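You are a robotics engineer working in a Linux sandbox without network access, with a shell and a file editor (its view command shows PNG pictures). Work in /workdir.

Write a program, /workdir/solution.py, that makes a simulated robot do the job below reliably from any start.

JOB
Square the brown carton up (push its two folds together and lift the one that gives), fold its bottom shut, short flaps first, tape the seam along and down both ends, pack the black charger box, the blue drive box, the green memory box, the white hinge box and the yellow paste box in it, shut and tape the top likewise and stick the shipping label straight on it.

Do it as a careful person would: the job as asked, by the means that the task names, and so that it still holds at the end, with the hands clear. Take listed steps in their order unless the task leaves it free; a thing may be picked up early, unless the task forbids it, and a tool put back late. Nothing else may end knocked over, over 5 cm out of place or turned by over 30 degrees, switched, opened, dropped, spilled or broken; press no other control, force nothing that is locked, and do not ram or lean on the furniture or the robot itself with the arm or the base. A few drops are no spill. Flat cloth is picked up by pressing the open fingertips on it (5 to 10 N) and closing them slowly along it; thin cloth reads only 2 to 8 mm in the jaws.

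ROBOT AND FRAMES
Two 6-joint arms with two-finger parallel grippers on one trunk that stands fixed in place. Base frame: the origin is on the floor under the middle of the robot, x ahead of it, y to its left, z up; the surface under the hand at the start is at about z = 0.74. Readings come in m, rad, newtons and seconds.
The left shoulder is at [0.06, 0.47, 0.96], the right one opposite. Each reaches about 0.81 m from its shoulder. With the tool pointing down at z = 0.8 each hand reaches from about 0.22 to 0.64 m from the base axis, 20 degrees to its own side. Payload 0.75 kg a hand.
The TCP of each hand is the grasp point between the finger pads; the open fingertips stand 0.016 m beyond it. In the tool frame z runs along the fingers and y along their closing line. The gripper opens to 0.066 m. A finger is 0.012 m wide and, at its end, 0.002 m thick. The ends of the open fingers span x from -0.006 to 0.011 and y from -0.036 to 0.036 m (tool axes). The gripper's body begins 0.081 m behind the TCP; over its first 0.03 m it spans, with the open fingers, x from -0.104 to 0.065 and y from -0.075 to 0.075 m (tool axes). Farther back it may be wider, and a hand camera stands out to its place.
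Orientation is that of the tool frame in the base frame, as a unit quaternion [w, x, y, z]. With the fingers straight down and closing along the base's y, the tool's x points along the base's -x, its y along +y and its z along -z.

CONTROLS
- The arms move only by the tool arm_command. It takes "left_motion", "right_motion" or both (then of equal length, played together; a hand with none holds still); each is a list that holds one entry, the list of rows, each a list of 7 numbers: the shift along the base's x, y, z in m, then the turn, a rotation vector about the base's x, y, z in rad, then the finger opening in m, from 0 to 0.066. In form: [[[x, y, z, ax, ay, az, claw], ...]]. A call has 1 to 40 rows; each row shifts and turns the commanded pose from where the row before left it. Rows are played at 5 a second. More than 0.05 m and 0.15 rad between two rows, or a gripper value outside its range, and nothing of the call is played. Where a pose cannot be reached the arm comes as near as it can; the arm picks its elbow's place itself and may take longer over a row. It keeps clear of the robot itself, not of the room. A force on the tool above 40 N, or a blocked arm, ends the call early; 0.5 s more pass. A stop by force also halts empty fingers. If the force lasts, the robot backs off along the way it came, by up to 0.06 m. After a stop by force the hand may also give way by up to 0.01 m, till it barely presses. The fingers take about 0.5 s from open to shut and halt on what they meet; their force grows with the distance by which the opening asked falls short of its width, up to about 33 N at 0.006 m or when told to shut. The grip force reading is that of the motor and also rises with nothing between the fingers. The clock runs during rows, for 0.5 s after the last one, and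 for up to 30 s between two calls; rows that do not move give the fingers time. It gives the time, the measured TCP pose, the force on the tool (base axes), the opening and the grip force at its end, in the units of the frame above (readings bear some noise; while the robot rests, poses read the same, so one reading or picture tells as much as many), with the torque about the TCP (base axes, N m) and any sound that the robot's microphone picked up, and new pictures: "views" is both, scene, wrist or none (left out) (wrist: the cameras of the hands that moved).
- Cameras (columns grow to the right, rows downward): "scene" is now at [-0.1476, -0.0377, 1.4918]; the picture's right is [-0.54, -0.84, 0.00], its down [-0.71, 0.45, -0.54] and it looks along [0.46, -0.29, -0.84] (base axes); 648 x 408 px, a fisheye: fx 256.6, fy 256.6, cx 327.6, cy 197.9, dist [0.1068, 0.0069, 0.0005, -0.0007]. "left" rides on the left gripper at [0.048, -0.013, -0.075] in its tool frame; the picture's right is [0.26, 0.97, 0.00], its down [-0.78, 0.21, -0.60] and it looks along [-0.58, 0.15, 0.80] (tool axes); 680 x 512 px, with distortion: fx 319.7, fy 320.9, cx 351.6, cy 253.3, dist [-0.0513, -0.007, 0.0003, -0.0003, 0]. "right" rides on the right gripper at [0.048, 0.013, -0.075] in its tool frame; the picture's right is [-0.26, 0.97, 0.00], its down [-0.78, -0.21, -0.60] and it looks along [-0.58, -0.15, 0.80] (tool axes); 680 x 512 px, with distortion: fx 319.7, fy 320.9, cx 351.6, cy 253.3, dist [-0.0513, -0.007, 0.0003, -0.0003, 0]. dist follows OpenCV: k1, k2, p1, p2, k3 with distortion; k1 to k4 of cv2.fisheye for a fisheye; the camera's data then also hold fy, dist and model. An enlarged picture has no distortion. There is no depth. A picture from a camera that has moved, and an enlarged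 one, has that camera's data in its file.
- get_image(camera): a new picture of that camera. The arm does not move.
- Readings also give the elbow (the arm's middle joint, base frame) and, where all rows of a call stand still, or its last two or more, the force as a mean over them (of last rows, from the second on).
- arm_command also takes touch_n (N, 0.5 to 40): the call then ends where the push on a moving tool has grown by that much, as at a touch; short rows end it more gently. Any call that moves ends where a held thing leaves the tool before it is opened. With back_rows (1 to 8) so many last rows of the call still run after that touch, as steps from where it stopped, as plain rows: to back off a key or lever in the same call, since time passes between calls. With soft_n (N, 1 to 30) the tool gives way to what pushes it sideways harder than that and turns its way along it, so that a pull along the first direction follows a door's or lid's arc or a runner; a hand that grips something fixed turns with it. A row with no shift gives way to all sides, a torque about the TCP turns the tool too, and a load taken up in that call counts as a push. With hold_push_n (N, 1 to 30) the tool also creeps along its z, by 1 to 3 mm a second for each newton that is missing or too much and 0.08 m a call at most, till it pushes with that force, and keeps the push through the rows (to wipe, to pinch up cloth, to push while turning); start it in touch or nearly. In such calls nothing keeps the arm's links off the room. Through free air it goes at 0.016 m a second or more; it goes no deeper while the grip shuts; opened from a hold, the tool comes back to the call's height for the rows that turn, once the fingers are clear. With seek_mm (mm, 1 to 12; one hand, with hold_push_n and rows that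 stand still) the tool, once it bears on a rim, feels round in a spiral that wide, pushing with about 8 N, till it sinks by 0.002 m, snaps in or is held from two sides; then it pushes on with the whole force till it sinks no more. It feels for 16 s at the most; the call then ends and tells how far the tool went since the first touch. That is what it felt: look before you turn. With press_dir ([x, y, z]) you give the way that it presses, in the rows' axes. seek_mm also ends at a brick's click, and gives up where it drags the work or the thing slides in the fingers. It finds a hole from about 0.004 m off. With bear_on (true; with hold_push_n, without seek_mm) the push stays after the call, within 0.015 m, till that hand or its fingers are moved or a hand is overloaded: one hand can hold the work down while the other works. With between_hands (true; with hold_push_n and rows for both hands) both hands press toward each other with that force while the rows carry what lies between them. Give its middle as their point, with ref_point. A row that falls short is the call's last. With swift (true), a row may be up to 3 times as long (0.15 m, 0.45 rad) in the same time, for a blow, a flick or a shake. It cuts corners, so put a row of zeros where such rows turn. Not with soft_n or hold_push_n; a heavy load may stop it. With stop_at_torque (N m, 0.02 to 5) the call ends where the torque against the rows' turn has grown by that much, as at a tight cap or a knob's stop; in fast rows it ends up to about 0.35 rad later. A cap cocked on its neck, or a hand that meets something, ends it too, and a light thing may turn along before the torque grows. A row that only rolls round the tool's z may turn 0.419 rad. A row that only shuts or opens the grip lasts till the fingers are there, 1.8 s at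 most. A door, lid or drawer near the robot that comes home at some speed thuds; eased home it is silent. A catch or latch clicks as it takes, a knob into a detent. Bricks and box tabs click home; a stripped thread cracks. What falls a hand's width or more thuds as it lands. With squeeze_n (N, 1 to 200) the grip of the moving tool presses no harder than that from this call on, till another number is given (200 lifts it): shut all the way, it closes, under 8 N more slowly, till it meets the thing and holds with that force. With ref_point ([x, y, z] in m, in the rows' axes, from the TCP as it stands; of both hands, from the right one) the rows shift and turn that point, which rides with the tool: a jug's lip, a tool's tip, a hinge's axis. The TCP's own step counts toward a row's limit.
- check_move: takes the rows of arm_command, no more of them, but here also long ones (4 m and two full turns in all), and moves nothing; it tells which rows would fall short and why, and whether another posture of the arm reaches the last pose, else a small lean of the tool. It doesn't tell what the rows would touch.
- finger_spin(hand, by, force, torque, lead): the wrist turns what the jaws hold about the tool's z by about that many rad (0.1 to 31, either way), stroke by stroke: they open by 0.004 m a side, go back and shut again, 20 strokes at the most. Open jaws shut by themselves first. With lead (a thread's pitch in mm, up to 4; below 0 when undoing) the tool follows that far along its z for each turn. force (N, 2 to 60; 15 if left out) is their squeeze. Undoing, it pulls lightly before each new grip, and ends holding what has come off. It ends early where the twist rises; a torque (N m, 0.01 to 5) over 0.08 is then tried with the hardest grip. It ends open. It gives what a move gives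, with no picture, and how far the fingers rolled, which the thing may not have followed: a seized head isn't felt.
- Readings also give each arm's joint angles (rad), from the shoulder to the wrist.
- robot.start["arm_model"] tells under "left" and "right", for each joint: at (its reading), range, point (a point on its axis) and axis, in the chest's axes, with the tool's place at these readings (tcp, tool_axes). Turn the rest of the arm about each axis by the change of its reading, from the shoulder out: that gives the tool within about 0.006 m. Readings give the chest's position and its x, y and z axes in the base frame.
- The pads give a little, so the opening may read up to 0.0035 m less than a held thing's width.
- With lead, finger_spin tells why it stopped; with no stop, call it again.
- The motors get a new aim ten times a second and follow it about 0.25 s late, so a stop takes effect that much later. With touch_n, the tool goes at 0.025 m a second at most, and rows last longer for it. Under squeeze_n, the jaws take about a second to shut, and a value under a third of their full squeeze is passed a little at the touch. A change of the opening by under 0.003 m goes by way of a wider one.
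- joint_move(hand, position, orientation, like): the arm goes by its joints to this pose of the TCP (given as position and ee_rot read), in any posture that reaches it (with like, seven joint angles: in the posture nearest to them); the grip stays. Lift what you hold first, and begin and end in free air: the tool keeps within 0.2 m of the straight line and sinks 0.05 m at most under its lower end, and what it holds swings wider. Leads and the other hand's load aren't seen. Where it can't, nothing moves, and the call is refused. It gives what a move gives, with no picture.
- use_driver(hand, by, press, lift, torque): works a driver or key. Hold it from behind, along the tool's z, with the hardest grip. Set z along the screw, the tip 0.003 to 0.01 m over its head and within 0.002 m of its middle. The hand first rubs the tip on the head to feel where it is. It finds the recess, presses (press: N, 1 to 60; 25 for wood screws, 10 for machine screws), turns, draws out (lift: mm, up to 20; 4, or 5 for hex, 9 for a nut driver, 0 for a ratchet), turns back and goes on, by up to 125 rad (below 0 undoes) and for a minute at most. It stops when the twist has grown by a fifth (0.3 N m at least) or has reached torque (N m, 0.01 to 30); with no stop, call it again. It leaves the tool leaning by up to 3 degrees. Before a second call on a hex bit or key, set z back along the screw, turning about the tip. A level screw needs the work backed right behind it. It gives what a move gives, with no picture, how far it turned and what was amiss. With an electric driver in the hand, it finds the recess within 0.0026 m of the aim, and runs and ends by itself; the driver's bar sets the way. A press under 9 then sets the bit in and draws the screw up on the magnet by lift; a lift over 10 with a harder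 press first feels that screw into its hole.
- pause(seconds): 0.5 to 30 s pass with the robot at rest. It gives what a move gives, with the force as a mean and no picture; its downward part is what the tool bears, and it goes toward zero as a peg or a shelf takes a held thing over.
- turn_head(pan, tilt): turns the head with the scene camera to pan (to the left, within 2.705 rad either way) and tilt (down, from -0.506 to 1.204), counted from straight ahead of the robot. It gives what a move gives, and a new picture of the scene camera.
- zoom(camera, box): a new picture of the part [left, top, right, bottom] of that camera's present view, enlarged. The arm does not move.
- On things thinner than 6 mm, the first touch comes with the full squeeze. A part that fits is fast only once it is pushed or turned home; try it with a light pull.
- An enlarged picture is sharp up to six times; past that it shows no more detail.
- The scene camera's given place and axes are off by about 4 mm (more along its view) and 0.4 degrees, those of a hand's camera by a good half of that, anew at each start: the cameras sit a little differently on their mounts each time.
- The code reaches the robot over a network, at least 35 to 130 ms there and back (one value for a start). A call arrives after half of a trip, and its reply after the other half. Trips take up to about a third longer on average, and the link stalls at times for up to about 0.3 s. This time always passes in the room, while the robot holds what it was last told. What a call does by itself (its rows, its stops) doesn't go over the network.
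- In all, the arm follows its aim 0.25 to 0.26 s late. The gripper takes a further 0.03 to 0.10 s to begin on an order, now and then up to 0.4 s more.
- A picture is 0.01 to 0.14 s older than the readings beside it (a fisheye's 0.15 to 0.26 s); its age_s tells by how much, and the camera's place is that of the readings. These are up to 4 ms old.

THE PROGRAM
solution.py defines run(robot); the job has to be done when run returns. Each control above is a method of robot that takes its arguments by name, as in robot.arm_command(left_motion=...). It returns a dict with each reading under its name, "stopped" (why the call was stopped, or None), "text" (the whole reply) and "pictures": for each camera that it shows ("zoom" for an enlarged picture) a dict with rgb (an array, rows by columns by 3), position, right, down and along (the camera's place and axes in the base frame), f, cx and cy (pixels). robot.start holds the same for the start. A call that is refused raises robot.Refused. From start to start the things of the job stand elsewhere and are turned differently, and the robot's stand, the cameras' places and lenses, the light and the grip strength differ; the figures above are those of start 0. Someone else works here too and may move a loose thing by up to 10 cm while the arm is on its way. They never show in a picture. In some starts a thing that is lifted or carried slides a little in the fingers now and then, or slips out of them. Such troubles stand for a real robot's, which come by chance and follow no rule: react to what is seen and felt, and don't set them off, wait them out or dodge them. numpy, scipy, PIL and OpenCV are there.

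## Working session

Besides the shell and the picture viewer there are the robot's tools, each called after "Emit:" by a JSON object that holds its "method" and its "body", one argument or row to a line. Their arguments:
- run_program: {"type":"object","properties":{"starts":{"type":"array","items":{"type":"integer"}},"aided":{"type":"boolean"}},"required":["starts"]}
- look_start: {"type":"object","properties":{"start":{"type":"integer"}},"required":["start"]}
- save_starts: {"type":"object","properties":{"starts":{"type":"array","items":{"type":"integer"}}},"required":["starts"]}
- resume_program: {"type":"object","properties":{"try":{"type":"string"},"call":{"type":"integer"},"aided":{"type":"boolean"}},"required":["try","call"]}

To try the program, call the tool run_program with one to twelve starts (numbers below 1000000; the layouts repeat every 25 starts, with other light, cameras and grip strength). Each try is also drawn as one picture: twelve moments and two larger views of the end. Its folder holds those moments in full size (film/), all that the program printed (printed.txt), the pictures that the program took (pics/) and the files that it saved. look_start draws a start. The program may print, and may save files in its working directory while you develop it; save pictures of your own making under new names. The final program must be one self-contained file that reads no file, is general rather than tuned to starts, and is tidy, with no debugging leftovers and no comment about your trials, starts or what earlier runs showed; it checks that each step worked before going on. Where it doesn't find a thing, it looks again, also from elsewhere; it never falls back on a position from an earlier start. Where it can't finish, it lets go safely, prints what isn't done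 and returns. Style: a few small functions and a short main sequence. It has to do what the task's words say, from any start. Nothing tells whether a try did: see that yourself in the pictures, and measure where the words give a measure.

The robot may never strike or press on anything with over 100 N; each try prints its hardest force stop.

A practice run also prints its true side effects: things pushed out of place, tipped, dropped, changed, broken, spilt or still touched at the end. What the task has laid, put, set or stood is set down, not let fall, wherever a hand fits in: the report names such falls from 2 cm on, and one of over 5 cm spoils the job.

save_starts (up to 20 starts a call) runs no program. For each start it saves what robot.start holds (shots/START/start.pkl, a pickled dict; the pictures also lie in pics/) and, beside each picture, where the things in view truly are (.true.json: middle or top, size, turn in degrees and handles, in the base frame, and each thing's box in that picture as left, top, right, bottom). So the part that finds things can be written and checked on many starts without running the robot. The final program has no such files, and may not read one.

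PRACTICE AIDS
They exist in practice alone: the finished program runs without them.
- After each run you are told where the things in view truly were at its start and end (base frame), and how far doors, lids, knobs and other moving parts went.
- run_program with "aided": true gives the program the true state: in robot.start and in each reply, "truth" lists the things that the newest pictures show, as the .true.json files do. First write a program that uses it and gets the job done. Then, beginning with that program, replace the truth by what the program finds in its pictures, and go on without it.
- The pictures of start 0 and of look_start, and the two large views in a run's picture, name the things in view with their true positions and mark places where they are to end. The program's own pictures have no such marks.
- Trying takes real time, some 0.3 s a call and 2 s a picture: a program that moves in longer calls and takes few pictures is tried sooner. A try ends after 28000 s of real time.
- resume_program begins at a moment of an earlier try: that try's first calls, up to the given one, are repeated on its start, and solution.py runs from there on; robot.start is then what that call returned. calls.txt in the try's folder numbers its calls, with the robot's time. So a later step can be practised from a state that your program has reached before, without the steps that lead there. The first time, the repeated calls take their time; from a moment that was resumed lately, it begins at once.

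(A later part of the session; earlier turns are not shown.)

```bash
cd /workdir; wc -l src/*; cat dev/e.py; cat dev/build.py
```

```text
   237 src/10_geometry.py
   445 src/20_robot.py
   138 src/30_calibrate.py
    88 src/35_seeing.py
   157 src/40_things.py
   222 src/50_finding.py
   338 src/60_carton.py
   293 src/65_pack.py
   278 src/70_tape.py
   120 src/75_label.py
    84 src/90_main.py
  2400 total
def main(robot):
    rig=restore(robot,'071_start44',42)
    move=Rig.move
    def mv(self,paths,**k):
        n=len(next(iter(paths.values())))
        if n>=16 and len(paths)==2:
            for a in range(0,n,2):
                try: move(self,{arm:p[a:a+2] for arm,p in paths.items()},**{**k,'rest':0})
                finally:
                    note('cmd-off',[np.round(gap(arm.reading,arm.command)[:3]*1000) for arm in self.arms])
                    if a in(4,8,10): snap(self,'r',self.world['carton'].but(lean=40).corners); snap(self,'rw',arm=self.right); snap(self,'lw',arm=self.left)
            raise KeyboardInterrupt
        move(self,paths,**k)
    Rig.move=mv
    try: square_up(rig,rig.world['carton'])
    except KeyboardInterrupt: pass
#!/usr/bin/env python3
"""build.py [exp.py] : concatenates src (+ harness + experiment) into solution.py"""
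import sys,glob
s=''.join(open(f).read() for f in sorted(glob.glob('/workdir/src/*.py')))
open('/workdir/dev/core.py','w').write(s)
if len(sys.argv)>1:
    s+='\n\n'+open('/workdir/dev/harness.py').read()+'\n'+open('/workdir/dev/truthsense.py').read()+'\n\n'+open(sys.argv[1]).read()
compile(s,'solution.py','exec')
open('/workdir/solution.py','w').write(s)
```

```bash
cd /workdir; cat src/65_pack.py src/90_main.py
```

```text
# ---------------------------------------------------------------- moving and packing the boxes

# The gripper fits between the long flaps only if it leans toward its small camera.
LEAN = 20
FLOOR = TABLE + 2 * CARD
STACK = {"black charger box": 0.0, "white hinge box": 0.036, "yellow paste box": 0.064}
ENDS = {"blue drive box": -1, "green memory box": 1}


def box_grasp(box, tilt):
    """The tool's pose in a box's frame, with the fingers on its long sides."""
    return fingertips([0.005, 0, max(0.005, 2 * box.half[2] - 0.026) - box.half[2]], slanted(tilt, X, Y))


def jaws_for(box):
    return min(OPEN, 2 * box.half[1] + 0.02)


def inside_zone(rig, points):
    """How far points lie within the stretch of table that the job's things took up at first."""
    return np.minimum(points[..., :2] - rig.zone[0], rig.zone[1] - points[..., :2]).min(-1)


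def free_places(rig, box, wanted, count=8):
    """Some free places on the table for a box's middle, well apart and the nearest first, of those that are wanted."""
    places = lattice([0.2, -0.6, box.half[2] + TABLE], [0.73, 0.5, 0], (36, 74, 1))
    places = places[wanted(places) & (inside_zone(rig, places) > 0.03)]
    places = places[rig.room(places, ["table"]) > box.half[1] + 0.02]
    places, found = places[np.argsort(np.linalg.norm(places - box.middle, axis=1))], []
    while len(places) and len(found) < count:
        found.append(places[0])
        places = places[np.linalg.norm(places - places[0], axis=1) > 0.04]
    return found


def slides_free(rig, box, goal):
    """Whether a box keeps off all else as it slides straight to a goal."""
    rim = lattice(-box.half * [1, 1, 0], box.half * [1, 1, 0], (5, 3, 1))
    room = rig.room(place(between(box.frame, goal, 16), rim), ["table"]).min(1)
    return room[-1] > 0.009 and room.min() > min(0.009, room[0] - 0.002)


def plan_pick(rig, arm, box, tilts):
    def run(tilt, end):
        grasp = box.frame @ level(0, 0, 0, end) @ box_grasp(box, tilt)
        return [shifted(grasp, 0.075 * Z), grasp, shifted(grasp, 0.075 * Z)]

    return rig.plan(arm, run, jaws_for(box), touch=("table",), tilt=tilts, end=(0, np.pi))


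def plan_inside(rig, arm, carton, opening, poses):
    """A run inside the open carton, given for a hand that points away from the robot, or the same turned about."""
    def run(way):
        return [carton.frame @ level(0, 0, 0, way) @ target for target in poses(np.cos(way))]

    with rig.supposing({"carton": carton.but(hollow=True)}):
        return rig.plan(arm, run, opening, touch=("table", "carton"), way=(0, np.pi))


def plan_stow(rig, arm, carton, name, box):
    def poses(sign):
        low = pose([0.011, 0.02 * sign * ENDS.get(name, 0), FLOOR - TABLE + STACK.get(name, 0) + box.half[2]]) @ box_grasp(box, LEAN)
        high = shifted(low, [0.003, -low[1, 3] / 2, 0.245 - low[2, 3]])
        return [high, shifted(low, [0, 0, 0.02]), low, high]

    return plan_inside(rig, arm, carton, jaws_for(box), poses)


def drags(rig, box, wanted):
    """Steps (plans, the box afterward) that drag a box to a wanted place; the tight ones come last."""
    tight = []
    worth_while = lambda places: wanted(places) & (np.linalg.norm(places - box.middle, axis=1) > 0.015)
    for spot, arm in itertools.product(free_places(rig, box, worth_while), rig.arms):
        moved = Solid(pose(spot, box.frame[:3, :3]), box.half, box.look)
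        if max(reach(arm, spot), reach(arm, box.middle)) < 0.8 and slides_free(rig, box, moved.frame):
            near_end = np.sign((arm.shoulder - box.middle) @ box.frame[:3, 0]) * X
            points = [inset * near_end + box.half[2] * Z for inset in (0, 0.01, 0.025)]
            plan = plan_drag(rig, arm, between(box.frame, moved.frame, 2), points, 2 * box.half[1] - 0.016)
            if sound([plan]):
                yield [plan], moved
            elif sound([plan], 0.05):
                tight.append(([plan], moved))
    yield from tight


def carries(rig, box, wanted, facing):
    """Steps that carry a box to a wanted place, and leave it pointing at a shoulder or half way between both."""
    for arm in rig.arms:
        for tilt in (LEAN, 8, 40) * bool(reach(arm, box.middle) < 0.73):
            take = plan_pick(rig, arm, box, (tilt,))
            for spot in free_places(rig, box, lambda places: wanted(places) & (reach(arm, places) < 0.68)) * sound([take]):
                for origin in (facing.shoulder, (facing.shoulder + arm.shoulder) / 2, arm.shoulder):
                    moved = Solid(level(*spot, bearing(spot - origin)), box.half, box.look)
                    if rig.room(moved.corners, ["table"]).min() > 0.012:
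                        put = plan_pick(rig, arm, moved, (tilt,))
                        if sound([put]):
                            yield [take, put], moved


def side_steps(rig, box):
    """Drags to anywhere near."""
    for shortest in (0.02, 0.04, 0.08):
        yield from drags(rig, box, lambda places: np.linalg.norm(places - box.middle, axis=1) > shortest)


def move_aside(rig, name, points):
    """Take a box out of the way of these points, or to where that can be done."""
    locate(rig, name)
    box = rig.world[name]
    low = spatial.cKDTree(points[points[:, 2] < TABLE + 2 * box.half[2] + 0.02, :2])

    def last_steps(box):
        for margin, farthest in ((box.half[0] + 0.015, 0.66), (box.half[1] + 0.015, 0.74)):
            wanted = lambda places: ((low.query(places[:, :2])[0] > margin)
                                     & (np.minimum(*(reach(arm, places) for arm in rig.arms)) < farthest))
            steps = itertools.chain(drags(rig, box, wanted), *(carries(rig, box, wanted, arm) for arm in rig.arms[::-1]))
            yield from (step for step in steps if step[1].distance(points).min() > 0.01)

    with rig.supposing({name: None}):
        last_but_one = (step for step in itertools.islice(side_steps(rig, box), 5) if any(last_steps(step[1])))
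        step = next(itertools.chain(last_steps(box), last_but_one), None)
    note("aside", name, step and step[1].middle)
    if step:
        take_step(rig, name, *step)


def make_room(rig, options, plans_for):
    """The first option with room for its plans; if there is none, the boxes are taken out of the way of one."""
    boxes = [name for name in BOXES if name in rig.world]
    score, option = best_option(options, plans_for, 60 if boxes else 300)
    if score < 0.2 and boxes:
        with rig.supposing(dict.fromkeys(boxes)):
            hope, wish = best_option(options, plans_for, 300)
            points = np.vstack([plan.points for plan in plans_for(wish)]) if hope > score + 0.05 else None
        if points is not None:
            for name in boxes * 3:
                if rig.world[name].distance(points).min() < 0.007:
                    persist(rig, move_aside, name, points)
            score, option = best_option([wish] + options, plans_for)
    note("room", score)
    if option is None:
        raise Failed("the arms have no room to work")
    return option


def next_step(rig, carton, name):
    """The first step of the shortest way to get a box into the carton."""
    box = rig.world[name]
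    with rig.supposing({name: None}):
        stows = [plan for plan in (plan_stow(rig, arm, carton, name, box) for arm in rig.arms[::-1]) if sound([plan])]

        def last_steps(box):
            for stow in stows:
                if reach(stow.arm, box.middle) < 0.67:
                    take = plan_pick(rig, stow.arm, box, (LEAN,))
                    if sound([take]):
                        yield [take, stow], None

        def within(arm, distance):
            return lambda places: (reach(arm, places) < distance) & (carton.distance(places) > 0.08)

        def last_but_one(box):
            for stow in stows:
                for step in itertools.chain(drags(rig, box, within(stow.arm, 0.6)), drags(rig, box, within(stow.arm, 0.555)),
                                            carries(rig, box, within(stow.arm, 0.62), stow.arm)):
                    if any(last_steps(step[1])):
                        yield step

        def steps_nearer(box):
            for distance, arm in itertools.product((0.55, 0.58, 0.61, 0.64, 0.67, 0.7), rig.arms[::-1] * bool(stows)):
                if distance < min(reach(each, box.middle) for each in rig.arms) - 0.015:
                    yield from drags(rig, box, within(arm, distance))

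        def earlier_steps():
            tried, ways = [box.middle], [(None, box)]
            for first, there in itertools.islice(ways, 12):
                for step in itertools.chain(itertools.islice(steps_nearer(there), 8), side_steps(rig, there)):
                    if np.linalg.norm(tried - step[1].middle, axis=1).min() > 0.012:
                        if any(last_but_one(step[1])):
                            yield first or step
                        tried.append(step[1].middle)
                        ways.append((first or step, step[1]))

        return next(itertools.chain(last_steps(box), last_but_one(box), earlier_steps(), steps_nearer(box)), None)


def set_down(rig, box, plan):
    """A box that touches down early, or slips out on its last way down, is where it belongs."""
    arm, stowing = plan.arm, len(plan.run) > 3
    rig.enter(plan)
    if not arm.holds:
        raise Slipped("a box has slipped out")
    if stowing:
        (plan,) = approach(rig, "carton", [plan], close=False)
    try:
        if stowing:
            rig.play([plan], np.s_[1:-2], speed=0.1, rest=0)
        rig.play([plan], np.s_[-2:-1], speed=0.06, rest=2, gently=True)
    except Failed:
        if arm.holds and arm.pose[2, 3] > plan.run[-2].pose[2, 3] + 0.015:
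            rig.move({arm: plan.run[:1]}, speed=0.1)
            raise
    arm.carry()
    rig.grip(arm, min(OPEN, 2 * box.half[1] + 0.011))


def carry_box(rig, name, take, put):
    """Pick a box up and set it down; after trouble it is put back, unless it has slipped out."""
    arm, box = take.arm, rig.world[name]
    rig.play([take], np.s_[1:2], speed=0.1, rest=2, gently=True)
    rig.grip(arm, 2 * box.half[1] - 0.008)
    if abs(arm.width - 2 * box.half[1] + 0.002) > 0.0045:
        raise Failed(f"the {name} is not between the fingers")
    hold = inverse(box.frame) @ arm.goal
    arm.carry(place(inverse(arm.goal), box.corners), arm.goal[2, :3], 1.0)
    del rig.world[name]
    try:
        rig.play([take], np.s_[2:], speed=0.1)
        set_down(rig, box, put)
    except Failed:
        if arm.holds:
            set_down(rig, box, take)
        lose(rig, arm, name, box, hold)
        raise


def take_step(rig, name, plans, moved):
    """Drag or carry a box to where it is to be moved, or else into the carton."""
    (first,) = approach(rig, name, plans[:1])
    if len(plans) == 1:
        drag(rig, [first])
    else:
        carry_box(rig, name, first, plans[1])
    if moved:
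        rig.world[name] = moved
    if len(plans) > 1:
        rig.play(plans[1:], np.s_[-1:], speed=0.12)
    if moved:
        locate(rig, name, [first.arm])
        park(rig, first.arm)
    else:
        snap(rig, "stowed", arm=first.arm)


def pack_box(rig, carton, name):
    for _ in range(8):
        if name not in rig.world or carton.distance(rig.world[name].middle) < -0.01:
            rig.world.pop(name, None)
            return
        park(rig, *rig.arms)
        locate(rig, "carton")
        locate(rig, name)
        step = next_step(rig, carton, name)
        if step is None:
            break
        take_step(rig, name, *step)
    raise Failed(f"the {name} cannot be got hold of")


def plan_push(rig, arm, carton, name):
    """One finger pushes a box on to its end wall, out of the way of the short flap."""
    def poses(sign):
        def at(along, up, roll=0):
            side = sign * ENDS[name]
            return fingertips([0.016, side * along, FLOOR - TABLE + up], turn(side * roll * DEG * X) @ slanted(LEAN, X, Y))

        last = LENGTH / 2 - BOXES[name][1] - OPEN / 2 - 0.003
        return [at(-0.01, 0.22), at(-0.02, 0.035), at(-0.02, 0.005), at(0, 0.005), at(last, 0.005, 9), at(0, 0.01), at(0, 0.22)]

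    return plan_inside(rig, arm, carton, 0.0, poses)


def push_to_end(rig, carton, name):
    arms = sorted(rig.arms[::-1], key=lambda arm: -np.abs(arm.plan - PARKED).max().round(1))
    plan = plan_push(rig, arms[0], carton, name)
    if not sound([plan]):
        park(rig, arms[0])
        plan = max(plan, plan_push(rig, arms[1], carton, name), key=lambda plan: plan.score)
    (plan,) = approach(rig, "carton", [plan], close=False)
    rig.play([plan], np.s_[1:2], speed=0.12, rest=0)
    rig.move({plan.arm: [plan.run[2], plan.run[3]._replace(opening=0.02), plan.run[4]._replace(opening=OPEN)]}, speed=0.035, rest=3)
    rig.play([plan], np.s_[5:], speed=0.12)


def plan_packing(rig, carton):
    """The right hand can work all over the open carton's floor, and the carton can be slid on afterward."""
    for name in ENDS:
        yield plan_stow(rig, rig.right, carton, name, new_box(name))
    with rig.supposing(dict.fromkeys(BOXES)):
        plans = list(plan_clasp(rig, carton, carton.frame, 0))
    yield from plans


# ---------------------------------------------------------------- the job

def turn_bottom_up(rig, carton):
    move_carton(rig, carton, 1, work_spots(), plan_closing)


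def lay_down(rig, carton):
    move_carton(rig, carton, 2, spots_near(level(0.4, -0.22, TABLE, 10 * DEG), (0.08, 0.12, 20 * DEG), (9, 9, 5)), plan_tumble)


def stand_up(rig, carton):
    spots = spots_near(level(0.4, -0.26, TABLE, 0), (0.1, 0.14, 0), (11, 13, 1))
    move_carton(rig, carton, 3, sorted(spots, key=lambda spot: reach(rig.right, spot[:3, 3])), plan_packing)


def slide_to_work(rig, carton):
    move_carton(rig, carton, 3, work_spots(), plan_closing)


def back_off(rig):
    """Stop pressing and lift the hands; draw the empty ones back and park them."""
    busy = [arm for arm in rig.arms if np.abs(arm.joints - PARKED).max() > 0.2]
    for arm in busy:
        rig.sync(arm)
    for arm in busy:
        if len(arm.carried):
            rig.move({arm: [shifted(arm.goal, 0.1 * Z)]}, speed=0.08)
        else:
            rig.grip(arm, min(OPEN, max(arm.width, arm.opening) + 0.012))
            rig.move({arm: [shifted(arm.goal @ pose(-0.03 * Z), 0.03 * Z)]}, speed=0.08)
    park(rig, *(arm for arm in busy if not len(arm.carried)))


def persist(rig, step, *arguments, tries=4):
    """Do a step, and after trouble back off and try it again."""
    for left in reversed(range(tries)):
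        try:
            return step(rig, *arguments)
        except Failed as trouble:
            note("TROUBLE", trouble)
            if not left:
                raise
            with contextlib.suppress(Failed):
                back_off(rig)


def steps():
    """The job's steps in order: what each does, and how."""
    def shutting(side):
        return [(f"fold the {side} short flaps", fold_short_flaps), (f"fold the {side} long flaps", fold_long_flaps),
                (f"tape the {side}", tape_seam)]

    packing = [(what, functools.partial(step, name=name)) for name in BOXES for what, step in
               [(f"pack the {name}", pack_box), (f"push the {name} to its end", push_to_end)][:1 + (name in ENDS)]]
    return [("square the carton up", square_up), ("turn it bottom up", turn_bottom_up), *shutting("bottom"),
            ("lay it down", lay_down), ("stand it up", stand_up), *packing, ("slide it out", slide_to_work),
            *shutting("top"), ("stick the label on", stick_label), ("rub the label on", rub_label)]


def let_go(rig):
    """Lower what the hands still hold on to what lies under it, open them and park them."""
    for arm in rig.arms:
        with contextlib.suppress(Failed):
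            for _ in range(4 * bool(len(arm.carried))):
                rig.move({arm: [shifted(arm.goal, -rig.room(place(arm.goal, arm.carried)).min() * Z)]}, speed=0.05)
        arm.carry()
    with contextlib.suppress(Failed):
        back_off(rig)


def run(robot):
    rig, to_do = Rig(robot), steps()
    try:
        persist(rig, calibrate)
        persist(rig, scan)
        while to_do:
            persist(rig, lambda rig: to_do[0][1](rig, rig.world["carton"]))
            to_do.pop(0)
        print("The carton is packed, taped and labelled.")
    except Exception as trouble:
        let_go(rig)
        print(f"Stopped, as {trouble}. Not done: {', '.join(what for what, _ in to_do)}.")
```

```bash
cd /workdir; cat src/60_carton.py
```

```text
# ---------------------------------------------------------------- squaring, tumbling and folding the carton

def slanted(tilt, toward, closing):
    """Tool axes that point down, and by so many degrees toward a level direction."""
    return aim(np.sin(tilt * DEG) * toward - np.cos(tilt * DEG) * Z, closing)


def at_left_fold(flat, tilt, swing, roll, along, out=0.0, up=0.0):
    axes = turn(swing * DEG * Z) @ slanted(tilt, -Y, roll * Y)
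    return flat @ fingertips([along, LENGTH / 2 + out, up], axes, roll * 0.002)


def at_right_fold(flat, tilt, swing, roll, along, angle=2, out=0.0, up=0.0):
    """The pose with one finger on the right fold, the wall under it raised to an angle."""
    wall, normal = turn(-angle * DEG * X) @ -Y, turn(-angle * DEG * X) @ Z
    inset = np.interp(angle, [30, 90], [0, 1]) * (CARD * normal + np.interp(angle, [90, 135], [0.004, 0.009]) * wall)
    point = [along, -LENGTH / 2, 0.0027 + up] + (BREADTH + out) * wall - inset
    return flat @ fingertips(point, turn(swing * DEG * Z) @ slanted(tilt, Y, roll * Y), -roll * 0.015)


def spots_near(frame, spread, counts):
    """Level frames within a spread of shifts along x and y and of turns, the nearest first."""
    steps = lattice(np.negative(spread), spread, counts)
    return [shifted(frame, [x, y, 0]) @ level(0, 0, 0, angle) for x, y, angle in
            steps[np.argsort(np.linalg.norm(steps * [1, 1, 0.2], axis=1), kind="stable")]]


def reach(arm, points):
    return np.linalg.norm((points - arm.shoulder)[..., :2], axis=-1)


def plan_drag(rig, arm, frames, points, opening):
    """Two fingertips bear on one of some points of a thing and take it through frames; the hand leans as far as its reach needs."""
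    def run(extra, swing, point):
        way, turns = place(frames, point), bearing(frames[:, :3, 0])
        towards = [heading(bearing(way.mean(0) - arm.shoulder) + swing * DEG + angle - turns.mean()) for angle in turns]
        poses = [fingertips(at, slanted(np.interp(reach(arm, at), [0.55, 0.66, 0.77], [0, 28, 58]) + extra, toward, np.cross(Z, toward)))
                 for at, toward in zip(way, towards)]
        push = 3.2 * unit(way[-1] - way[0]) - 8 * Z
        return ([shifted(poses[0], 0.05 * Z), poses[0]] + [Aim(target, None, push) for target in poses]
                + [Aim(poses[-1], None, 0 * Z), shifted(poses[-1], 0.05 * Z)])

    search = functools.partial(rig.plan, arm, run, opening, touch=("table", "carton") * (rig.world["carton"].lean == FLAT), point=points)
    plan = search(extra=(5, -2, 15, 28), swing=(0, 18, -18, 36, -36, 60, -60, 90, -90))
    if -0.3 < plan.score < 0.12:
        return search(extra=plan.choice["extra"] + np.array([0, -3, 3, -6]), swing=plan.choice["swing"] + np.array([0, 6, -6, 12, -12]))
    return plan


def between(begin, end, count):
    return nudged(begin, np.linspace(np.zeros(6), gap(begin, end), count))


def plan_flat_slide(rig, flat):
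    """Both hands bear on the flat carton and take it along to a new frame."""
    carton = rig.world["carton"]
    frames = between(carton.frame, flat, 5)
    yield rig.sweep(place(frames[3:] @ inverse(carton.frame) @ carton.body, carton.skin))
    for arm, across in zip(rig.arms, (0.06, -0.23)):
        yield plan_drag(rig, arm, frames, [[along, across, 0.011] for along in (0, -0.02)], 0.03)


def plan_squaring(rig, flat, slide, alongs):
    """Both hands bear on the folds, so far along each; the standing tube is slid to the right to have room to lean."""
    slid = flat @ pose(-slide * Y)

    def left_run(**grasp):
        return [at_left_fold(flat, **grasp, out=out, up=up) for out, up in ((0.02, 0.09), (0.01, 0.012), (0, 0.002), (-slide, 0.002))]

    def right_run(**grasp):
        return ([at_right_fold(flat, **grasp, out=0.007, up=up) for up in (0.09, 0)]
                + [at_right_fold(frame, **grasp, angle=angle) for frame, angle in ((flat, 2), (flat, 45), (flat, 80), (slid, 80), (slid, 135))])

    yield rig.sweep([place(tube.body, tube.skin) for tube in (Carton(slid), Carton(slid, lean=-47))])
    common = dict(touch=("table", "carton"), roll=(1, -1), swing=(0, 12, -12, 24, -24))
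    yield rig.plan(rig.left, left_run, 0.0, tilt=(36, 42, 30), along=alongs[:1], **common)
    yield rig.plan(rig.right, right_run, 0.03, tilt=(22, 17), along=alongs[1:], **common)


def choose_squaring(rig, dragging):
    """Where the flat carton is to lie, how far the tube slides, and where along the folds the hands bear."""
    flat, slides = rig.world["carton"].frame, (0, 0.04, 0.08)
    alongs = [(0, 0), (0, -0.018), (-0.018, 0), (0, 0.018), (-0.018, -0.035), (-0.035, -0.018), (-0.035, 0), (0, 0.035), (0, -0.035)]
    hands = [[0, 0.18, 0.08], [0, 0.23, 0.04], [0, -0.31, 0.03], [0, -0.39, 0.08]]
    roomier = [spot for spot in spots_near(flat, (0.06, 0.08, 48 * DEG), (5, 7, 9))[1:] * dragging
               if abs(bearing(spot[:3, 0])) < 25 * DEG and rig.room(place(spot, hands), ("table", "carton", *BOXES)).min() > 0.02]
    options = itertools.chain(itertools.product([flat], slides, alongs), itertools.product(roomier, slides, alongs[:2]))

    def plans_for(option):
        yield from plan_squaring(rig, *option)
        yield from plan_tumble(rig, Carton(option[0] @ pose(-option[1] * Y)))
        if option[0] is not flat:
            yield from plan_flat_slide(rig, option[0])

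    return make_room(rig, list(options), plans_for)


def feel_surface(rig, poses):
    """Touch what lies under each hand at these poses; tell how much higher than reckoned it is."""
    rig.move({arm: [shifted(low, 0.009 * Z)] for arm, low in poses.items()}, speed=0.12, rest=0, gently=True)
    free = poses
    for depth in (0.001, 0.004, 0.007):
        if free:
            rig.move({arm: [shifted(low, -depth * Z)] for arm, low in free.items()}, speed=0.011, rest=2)
        free = {arm: low for arm, low in free.items() if arm.pose[2, 3] < arm.goal[2, 3] + 0.0025}
    return [arm.pose[2, 3] - low[2, 3] for arm, low in poses.items()]


def drag(rig, plans):
    """Play runs in which the fingertips come down on a thing and take it along."""
    lifts = feel_surface(rig, {plan.arm: plan.run[1].pose for plan in plans})
    rig.play([displaced(plan, pose((lift - 0.001) * Z)) for plan, lift in zip(plans, lifts)], np.s_[2:], speed=0.07, spin=0.3)


def raise_fold(rig, flat, slide, left, right):
    """Push the two folds together, lift the right one till the walls stand, and slide the tube to the right."""
    lifts = feel_surface(rig, {rig.left: at_left_fold(flat, **left, out=0.01),
                               rig.right: at_right_fold(flat, **right, out=0.007, up=-0.009)})

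    def stage(angle, slid=0.0, bearing_down=12, shove=0):
        frame, wall = flat @ pose(-slid * Y), turn(-angle * DEG * X) @ -Y
        push = -np.interp(angle, [15, 40], [16, bearing_down]) * wall + 4 * min(angle / 52, 1) * np.cross(wall, X)
        push[0] = push[1] * (left["along"] - right["along"]) / (LENGTH - BREADTH * wall[1])
        counter = -push * [1, 1, 0] * np.interp(angle, [50, 80], [1, 0.3]) - shove * Y - np.interp(angle, [30, 60], [5, 0]) * Z
        return (Aim(at_left_fold(shifted(frame, lifts[0] * Z), **left, up=np.interp(angle, [30, 60], [0, 0.002])), None, flat[:3, :3] @ counter),
                Aim(at_right_fold(shifted(frame, lifts[1] * Z), **right, angle=angle), None, flat[:3, :3] @ push))

    rig.move({arm: [shifted(arm.goal, (aim.pose - arm.goal)[2, 3] * Z), aim.pose, aim] for arm, aim in zip(rig.arms, stage(2))},
             speed=0.03, rest=2)
    play = lambda stages: rig.move(dict(zip(rig.arms, zip(*stages))), speed=0.06, rest=2)
    play(map(stage, range(5, 36, 5)))
    note("opening", gap(rig.right.goal, rig.right.pose)[:3] @ flat[:3, :3] * 1000)
    if gap(rig.right.pose, rig.right.goal)[:3] @ flat[:3, 1] > 0.013:
        play(map(stage, range(32, 1, -5)))
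        raise Failed("the carton comes up flat")
    sliding = [stage(80, 0, 3, 3), stage(80, 0.005, 3, 6), stage(80, slide, 3, 6), stage(80, slide, 3, 4), stage(80, slide)]
    play([*map(stage, range(40, 81, 5)), *sliding * (slide > 0)])
    rig.move({rig.left: [Aim(at_left_fold(flat, **left, out=out - slide, up=up), None, 0 * Z)
                         for out, up in ((0.005, 0.004), (0.03, 0.12), (0.16, 0.22))]})


def set_creases(rig, flat, grasp, seconds):
    """Fold the tube well past square and hold it there, so that it springs back to square."""
    def stage(angle, force, out=0.0):
        push = force * (np.interp(angle, [90, 125], [0.35, 0]) * Y - Z)
        return Aim(at_right_fold(flat, **grasp, angle=angle, out=out), None, flat[:3, :3] @ push)

    rig.move({rig.right: [stage(angle, 11) for angle in range(85, 136, 5)]}, speed=0.1)
    rig.call("pause", seconds=seconds)
    rig.move({rig.right: [stage(angle, 4) for angle in range(130, 89, -5)] + [stage(84, 0), stage(78, 0, 0.035)]}, speed=0.12)


def square_up(rig, carton):
    locate(rig, "carton")
    flat, slide, alongs = choose_squaring(rig, True)
    if flat is not carton.frame:
        drag(rig, approach(rig, "carton", list(plan_flat_slide(rig, flat))[1:], close=False))
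        carton.frame = flat
        locate(rig, "carton")
        flat, slide, alongs = choose_squaring(rig, False)
    plans = approach(rig, "carton", list(plan_squaring(rig, flat, slide, alongs))[1:], close=False)
    try:
        raise_fold(rig, carton.frame, slide, *(plan.choice for plan in plans))
        carton.frame, carton.lean = carton.frame @ pose(-slide * Y), 0
        set_creases(rig, carton.frame, plans[1].choice, 16)
    except Failed:
        back_off(rig)
    park(rig, *rig.arms)
    find_lean(rig, carton)
    if carton.lean:
        raise Failed("the carton does not stand square")


def plan_clasp(rig, carton, spot, quarters):
    """Both hands' runs that clasp the carton by its end walls and bring it to a spot, with a quarter turn or none.

    The left hand's open fingers turn it; the right hand's shut fingers are its pivot."""
    begin, end = carton.middle, Carton(spot, carton.tumbles + quarters).middle
    above = [shifted(frame, quarters * (TABLE + 0.215 - frame[2, 3]) * Z) for frame in (begin, end)]
    # On the table it goes sideways first, away from the tape gun.
    ease = 1 if quarters else np.array([2, 0.6, 1, 1, 1, 2])
    # Each stage: where the carton's middle is, how far it has turned, the squeeze, and how far off the fingers are.
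    stages = ([(shifted(begin, 0.04 * Z), 0, 0, 0.045), (begin, 0, 0, 0.02), (begin, 0, 1, 0), (begin, 0, 7, 0)]
              + [(nudged(above[0], gap(*above) * share ** ease), share, 7, 0) for share in np.linspace(0, 1, 7)]
              + [(shifted(end, quarters * 0.02 * Z), 1, 7, 0), (end, 1, 7, 0), (end, 1, 0, 0), (end, 1, 0, 0.025),
                 (shifted(end, 0.04 * Z), 1, 0, 0.04)])
    grasp = (0.02 * Z, 0 * Z, 0.02 * Z, -0.015 * X)[carton.tumbles]
    spins = [turn((share if quarters else 1) * np.pi / 2 * Y) for _, share, _, _ in stages]

    def clasp(side, axes):
        return [Aim(frame @ fingertips(spin @ grasp + side * (BODY[1] + off) * Y, axes(spin, share)), None, -side * force * frame[:3, 1])
                for (frame, share, force, off), spin in zip(stages, spins)]

    def pivot(lean, round_):
        return clasp(-1, lambda spin, share: turn(round_ * DEG * Y) @ slanted(90 - lean, Y, -X))

    def turner(first, last):
        return clasp(1, lambda spin, share: spin @ aim(heading((first + (last - first) * share - 90) * DEG), Z))

    skin = place(inverse(carton.middle) @ carton.body, carton.skin)
    yield rig.sweep([place(frame @ pose(0 * Z, spin if quarters else np.eye(3)), skin) for (frame, *_), spin in zip(stages[5:-3], spins[5:])])
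    plan = None
    for arm, run, opening, choices in ((rig.right, pivot, 0.0, dict(lean=(35, 43, 25), round_=(-45, -20, -70, 0))),
                                       (rig.left, turner, 0.06, dict(first=(25, 12, 38, 0, -15), last=(30, 42, 18, 5)))):
        with rig.supposing({"carton": None}):
            plan = rig.plan(arm, run, opening, beside=plan, **choices)
        yield plan


def plan_tumble(rig, carton):
    return itertools.islice(plan_clasp(rig, carton, carton.frame, 1), 1, None)


def move_carton(rig, carton, tumbles, spots, plans_there):
    """Take the carton, with a quarter turn if it lacks one, to the first of some spots at which the next work can be done."""
    quarters = tumbles - carton.tumbles
    arrived = lambda spot: Carton(spot, tumbles) if quarters else carton.but(frame=spot)
    park(rig, *rig.arms)
    locate(rig, "carton")

    def plans_for(spot):
        yield from plan_clasp(rig, carton, spot, quarters)
        yield from plans_there(rig, arrived(spot))

    spot = make_room(rig, [spot for spot in spots if inside_zone(rig, place(spot, block(0, BODY))).min() > -0.02], plans_for)
    plans = approach(rig, "carton", list(plan_clasp(rig, carton, spot, quarters))[1:], close=False)
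    try:
        for part, speed in ((np.s_[1:2], 0.15), (np.s_[2:4], 0.04), (np.s_[4:-4], 0.06 + 0.08 * quarters),
                            (np.s_[-4:-2], 0.04), (np.s_[-2:], 0.1)):
            rig.play(plans, part, speed=speed)
    except Failed:
        back_off(rig)
    park(rig, *rig.arms)
    expected = arrived(spot)
    if not find_carton(rig, expected, carton):
        raise Failed("the carton did not come along")
    carton.frame = expected.frame


def work_spots():
    """Where the right arm can take the tape gun along the seam: the carton lies about on a circle round its shoulder."""
    return spots_near(level(0.4, -0.22, TABLE, 33 * DEG), (0.08, 0.12, 12 * DEG), (9, 9, 3))


def make_ready(rig, carton, plans_there):
    """Look at the carton, and slide it to a better place if the next work cannot be done where it is."""
    locate(rig, "carton")
    if not sound(plans_there(rig, carton), 0.01):
        move_carton(rig, carton, carton.tumbles, work_spots(), plans_there)
        rig.world["carton"] = carton


def on_flap(hinge, outward, angle, reach, off=0.0):
    """A point on the outer face of a flap that is folded by an angle, and that face's normal."""
    along = Z * np.cos(angle * DEG) - outward * np.sin(angle * DEG)
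    normal = outward * np.cos(angle * DEG) + Z * np.sin(angle * DEG)
    return hinge + reach * along + (CARD + off) * normal, normal


def plan_pair(rig, carton, run, opening, **choices):
    """Plans for both hands on the carton's flaps, the right one first."""
    plan = parked(rig.left)
    for arm in rig.arms[::-1]:
        with rig.supposing({"carton": carton}):
            plan = rig.plan(arm, lambda **choice: run(arm, **choice), opening, touch=("carton",), beside=plan, **choices)
        yield plan


def plan_short_flaps(rig, carton):
    """The open jaws straddle the end walls, and fold the short flaps so far in that they spring back to level."""
    lid = carton.lid

    def run(arm, tilt, lean, roll):
        outward = arm.side * Y
        axes = slanted(tilt, -outward, roll * outward) @ turn(lean * DEG * Y)

        def at(fold, force, off=0.0):
            point, normal = on_flap(outward * LENGTH / 2 - CARD * Z, outward, fold, 0.05, off + 0.002 * (fold < 60))
            return Aim(lid @ fingertips(point, axes, -roll * OPEN / 2), None, -force * lid[:3, :3] @ normal)

        return ([shifted(at(0, 0, 0.04).pose, 0.03 * Z), at(0, 0, 0.012)]
                + [at(fold, np.interp(fold, [0, 30, 150], [0, 2, 6.5])) for fold in np.linspace(0, 149, 11)]
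                + [at(fold, force) for fold, force in ((125, 3), (105, 1), (85, 0))] + [at(85, 0).pose @ pose(-0.15 * Z)])

    return plan_pair(rig, carton.but(flaps=-0.09), run, OPEN, tilt=(24, 28), lean=(0, 12, -12), roll=(1, -1))


def fold_short_flaps(rig, carton):
    make_ready(rig, carton, plan_short_flaps)
    plans = approach(rig, "carton", list(plan_short_flaps(rig, carton)), close=False)
    rig.play(plans, np.s_[1:2])
    rig.play(plans, np.s_[2:-4], speed=0.05)
    rig.call("pause", seconds=20)
    snap(rig, "short", block(carton.lid[:3, 3], [0.14, 0.16, 0.1]))
    rig.play(plans, np.s_[-4:], speed=0.08)
    park(rig, *rig.arms)
    carton.short_flaps_in = True
    locate(rig, "carton")
    if min(find_folds(rig, carton, (1, 3))) < 60:
        raise Failed("a short flap still stands")


def plan_long_flaps(rig, carton):
    """Both long flaps are folded down at once, the left hand on the far one."""
    lid = carton.lid

    def run(arm, tilt, swing):
        outward = arm.side * X
        toward = heading(swing * DEG - (np.pi / 2 + 0.35 if arm is rig.left else 0))
        axes = slanted(tilt, toward, np.cross(Z, toward))

        def at(fold, force, off=0.0):
            point, normal = on_flap(outward * BREADTH / 2 + 0.075 * Y, outward, fold, 0.068, off + 0.003)
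            return Aim(lid @ fingertips(point, axes), None, -force * lid[:3, :3] @ normal)

        return ([shifted(at(0, 0, 0.025).pose, 0.04 * Z), at(0, 0, 0.012)]
                + [at(fold, fold / 13) for fold in range(0, 91, 15)] + [at(70, 2), at(50, 0), at(45, 0, 0.01).pose @ pose(-0.07 * Z)])

    return plan_pair(rig, carton.but(flaps=0.0), run, 0.0, tilt=(42, 35, 52, 62), swing=(0, 20, 40))


def fold_long_flaps(rig, carton):
    """They spring back half way."""
    make_ready(rig, carton, plan_long_flaps)
    plans = approach(rig, "carton", list(plan_long_flaps(rig, carton)), close=False)
    rig.play(plans, np.s_[1:2])
    rig.play(plans, np.s_[2:-3], speed=0.05)
    rig.call("pause", seconds=8)
    snap(rig, "long", block(carton.lid[:3, 3], [0.14, 0.16, 0.1]))
    rig.play(plans, np.s_[-3:], speed=0.08)
    carton.flaps = AJAR
    park(rig, *rig.arms)
    locate(rig, "carton")
    if min(find_folds(rig, carton, (0, 2))) < 35:
        carton.flaps = FLAP
        raise Failed("a long flap still stands")
```

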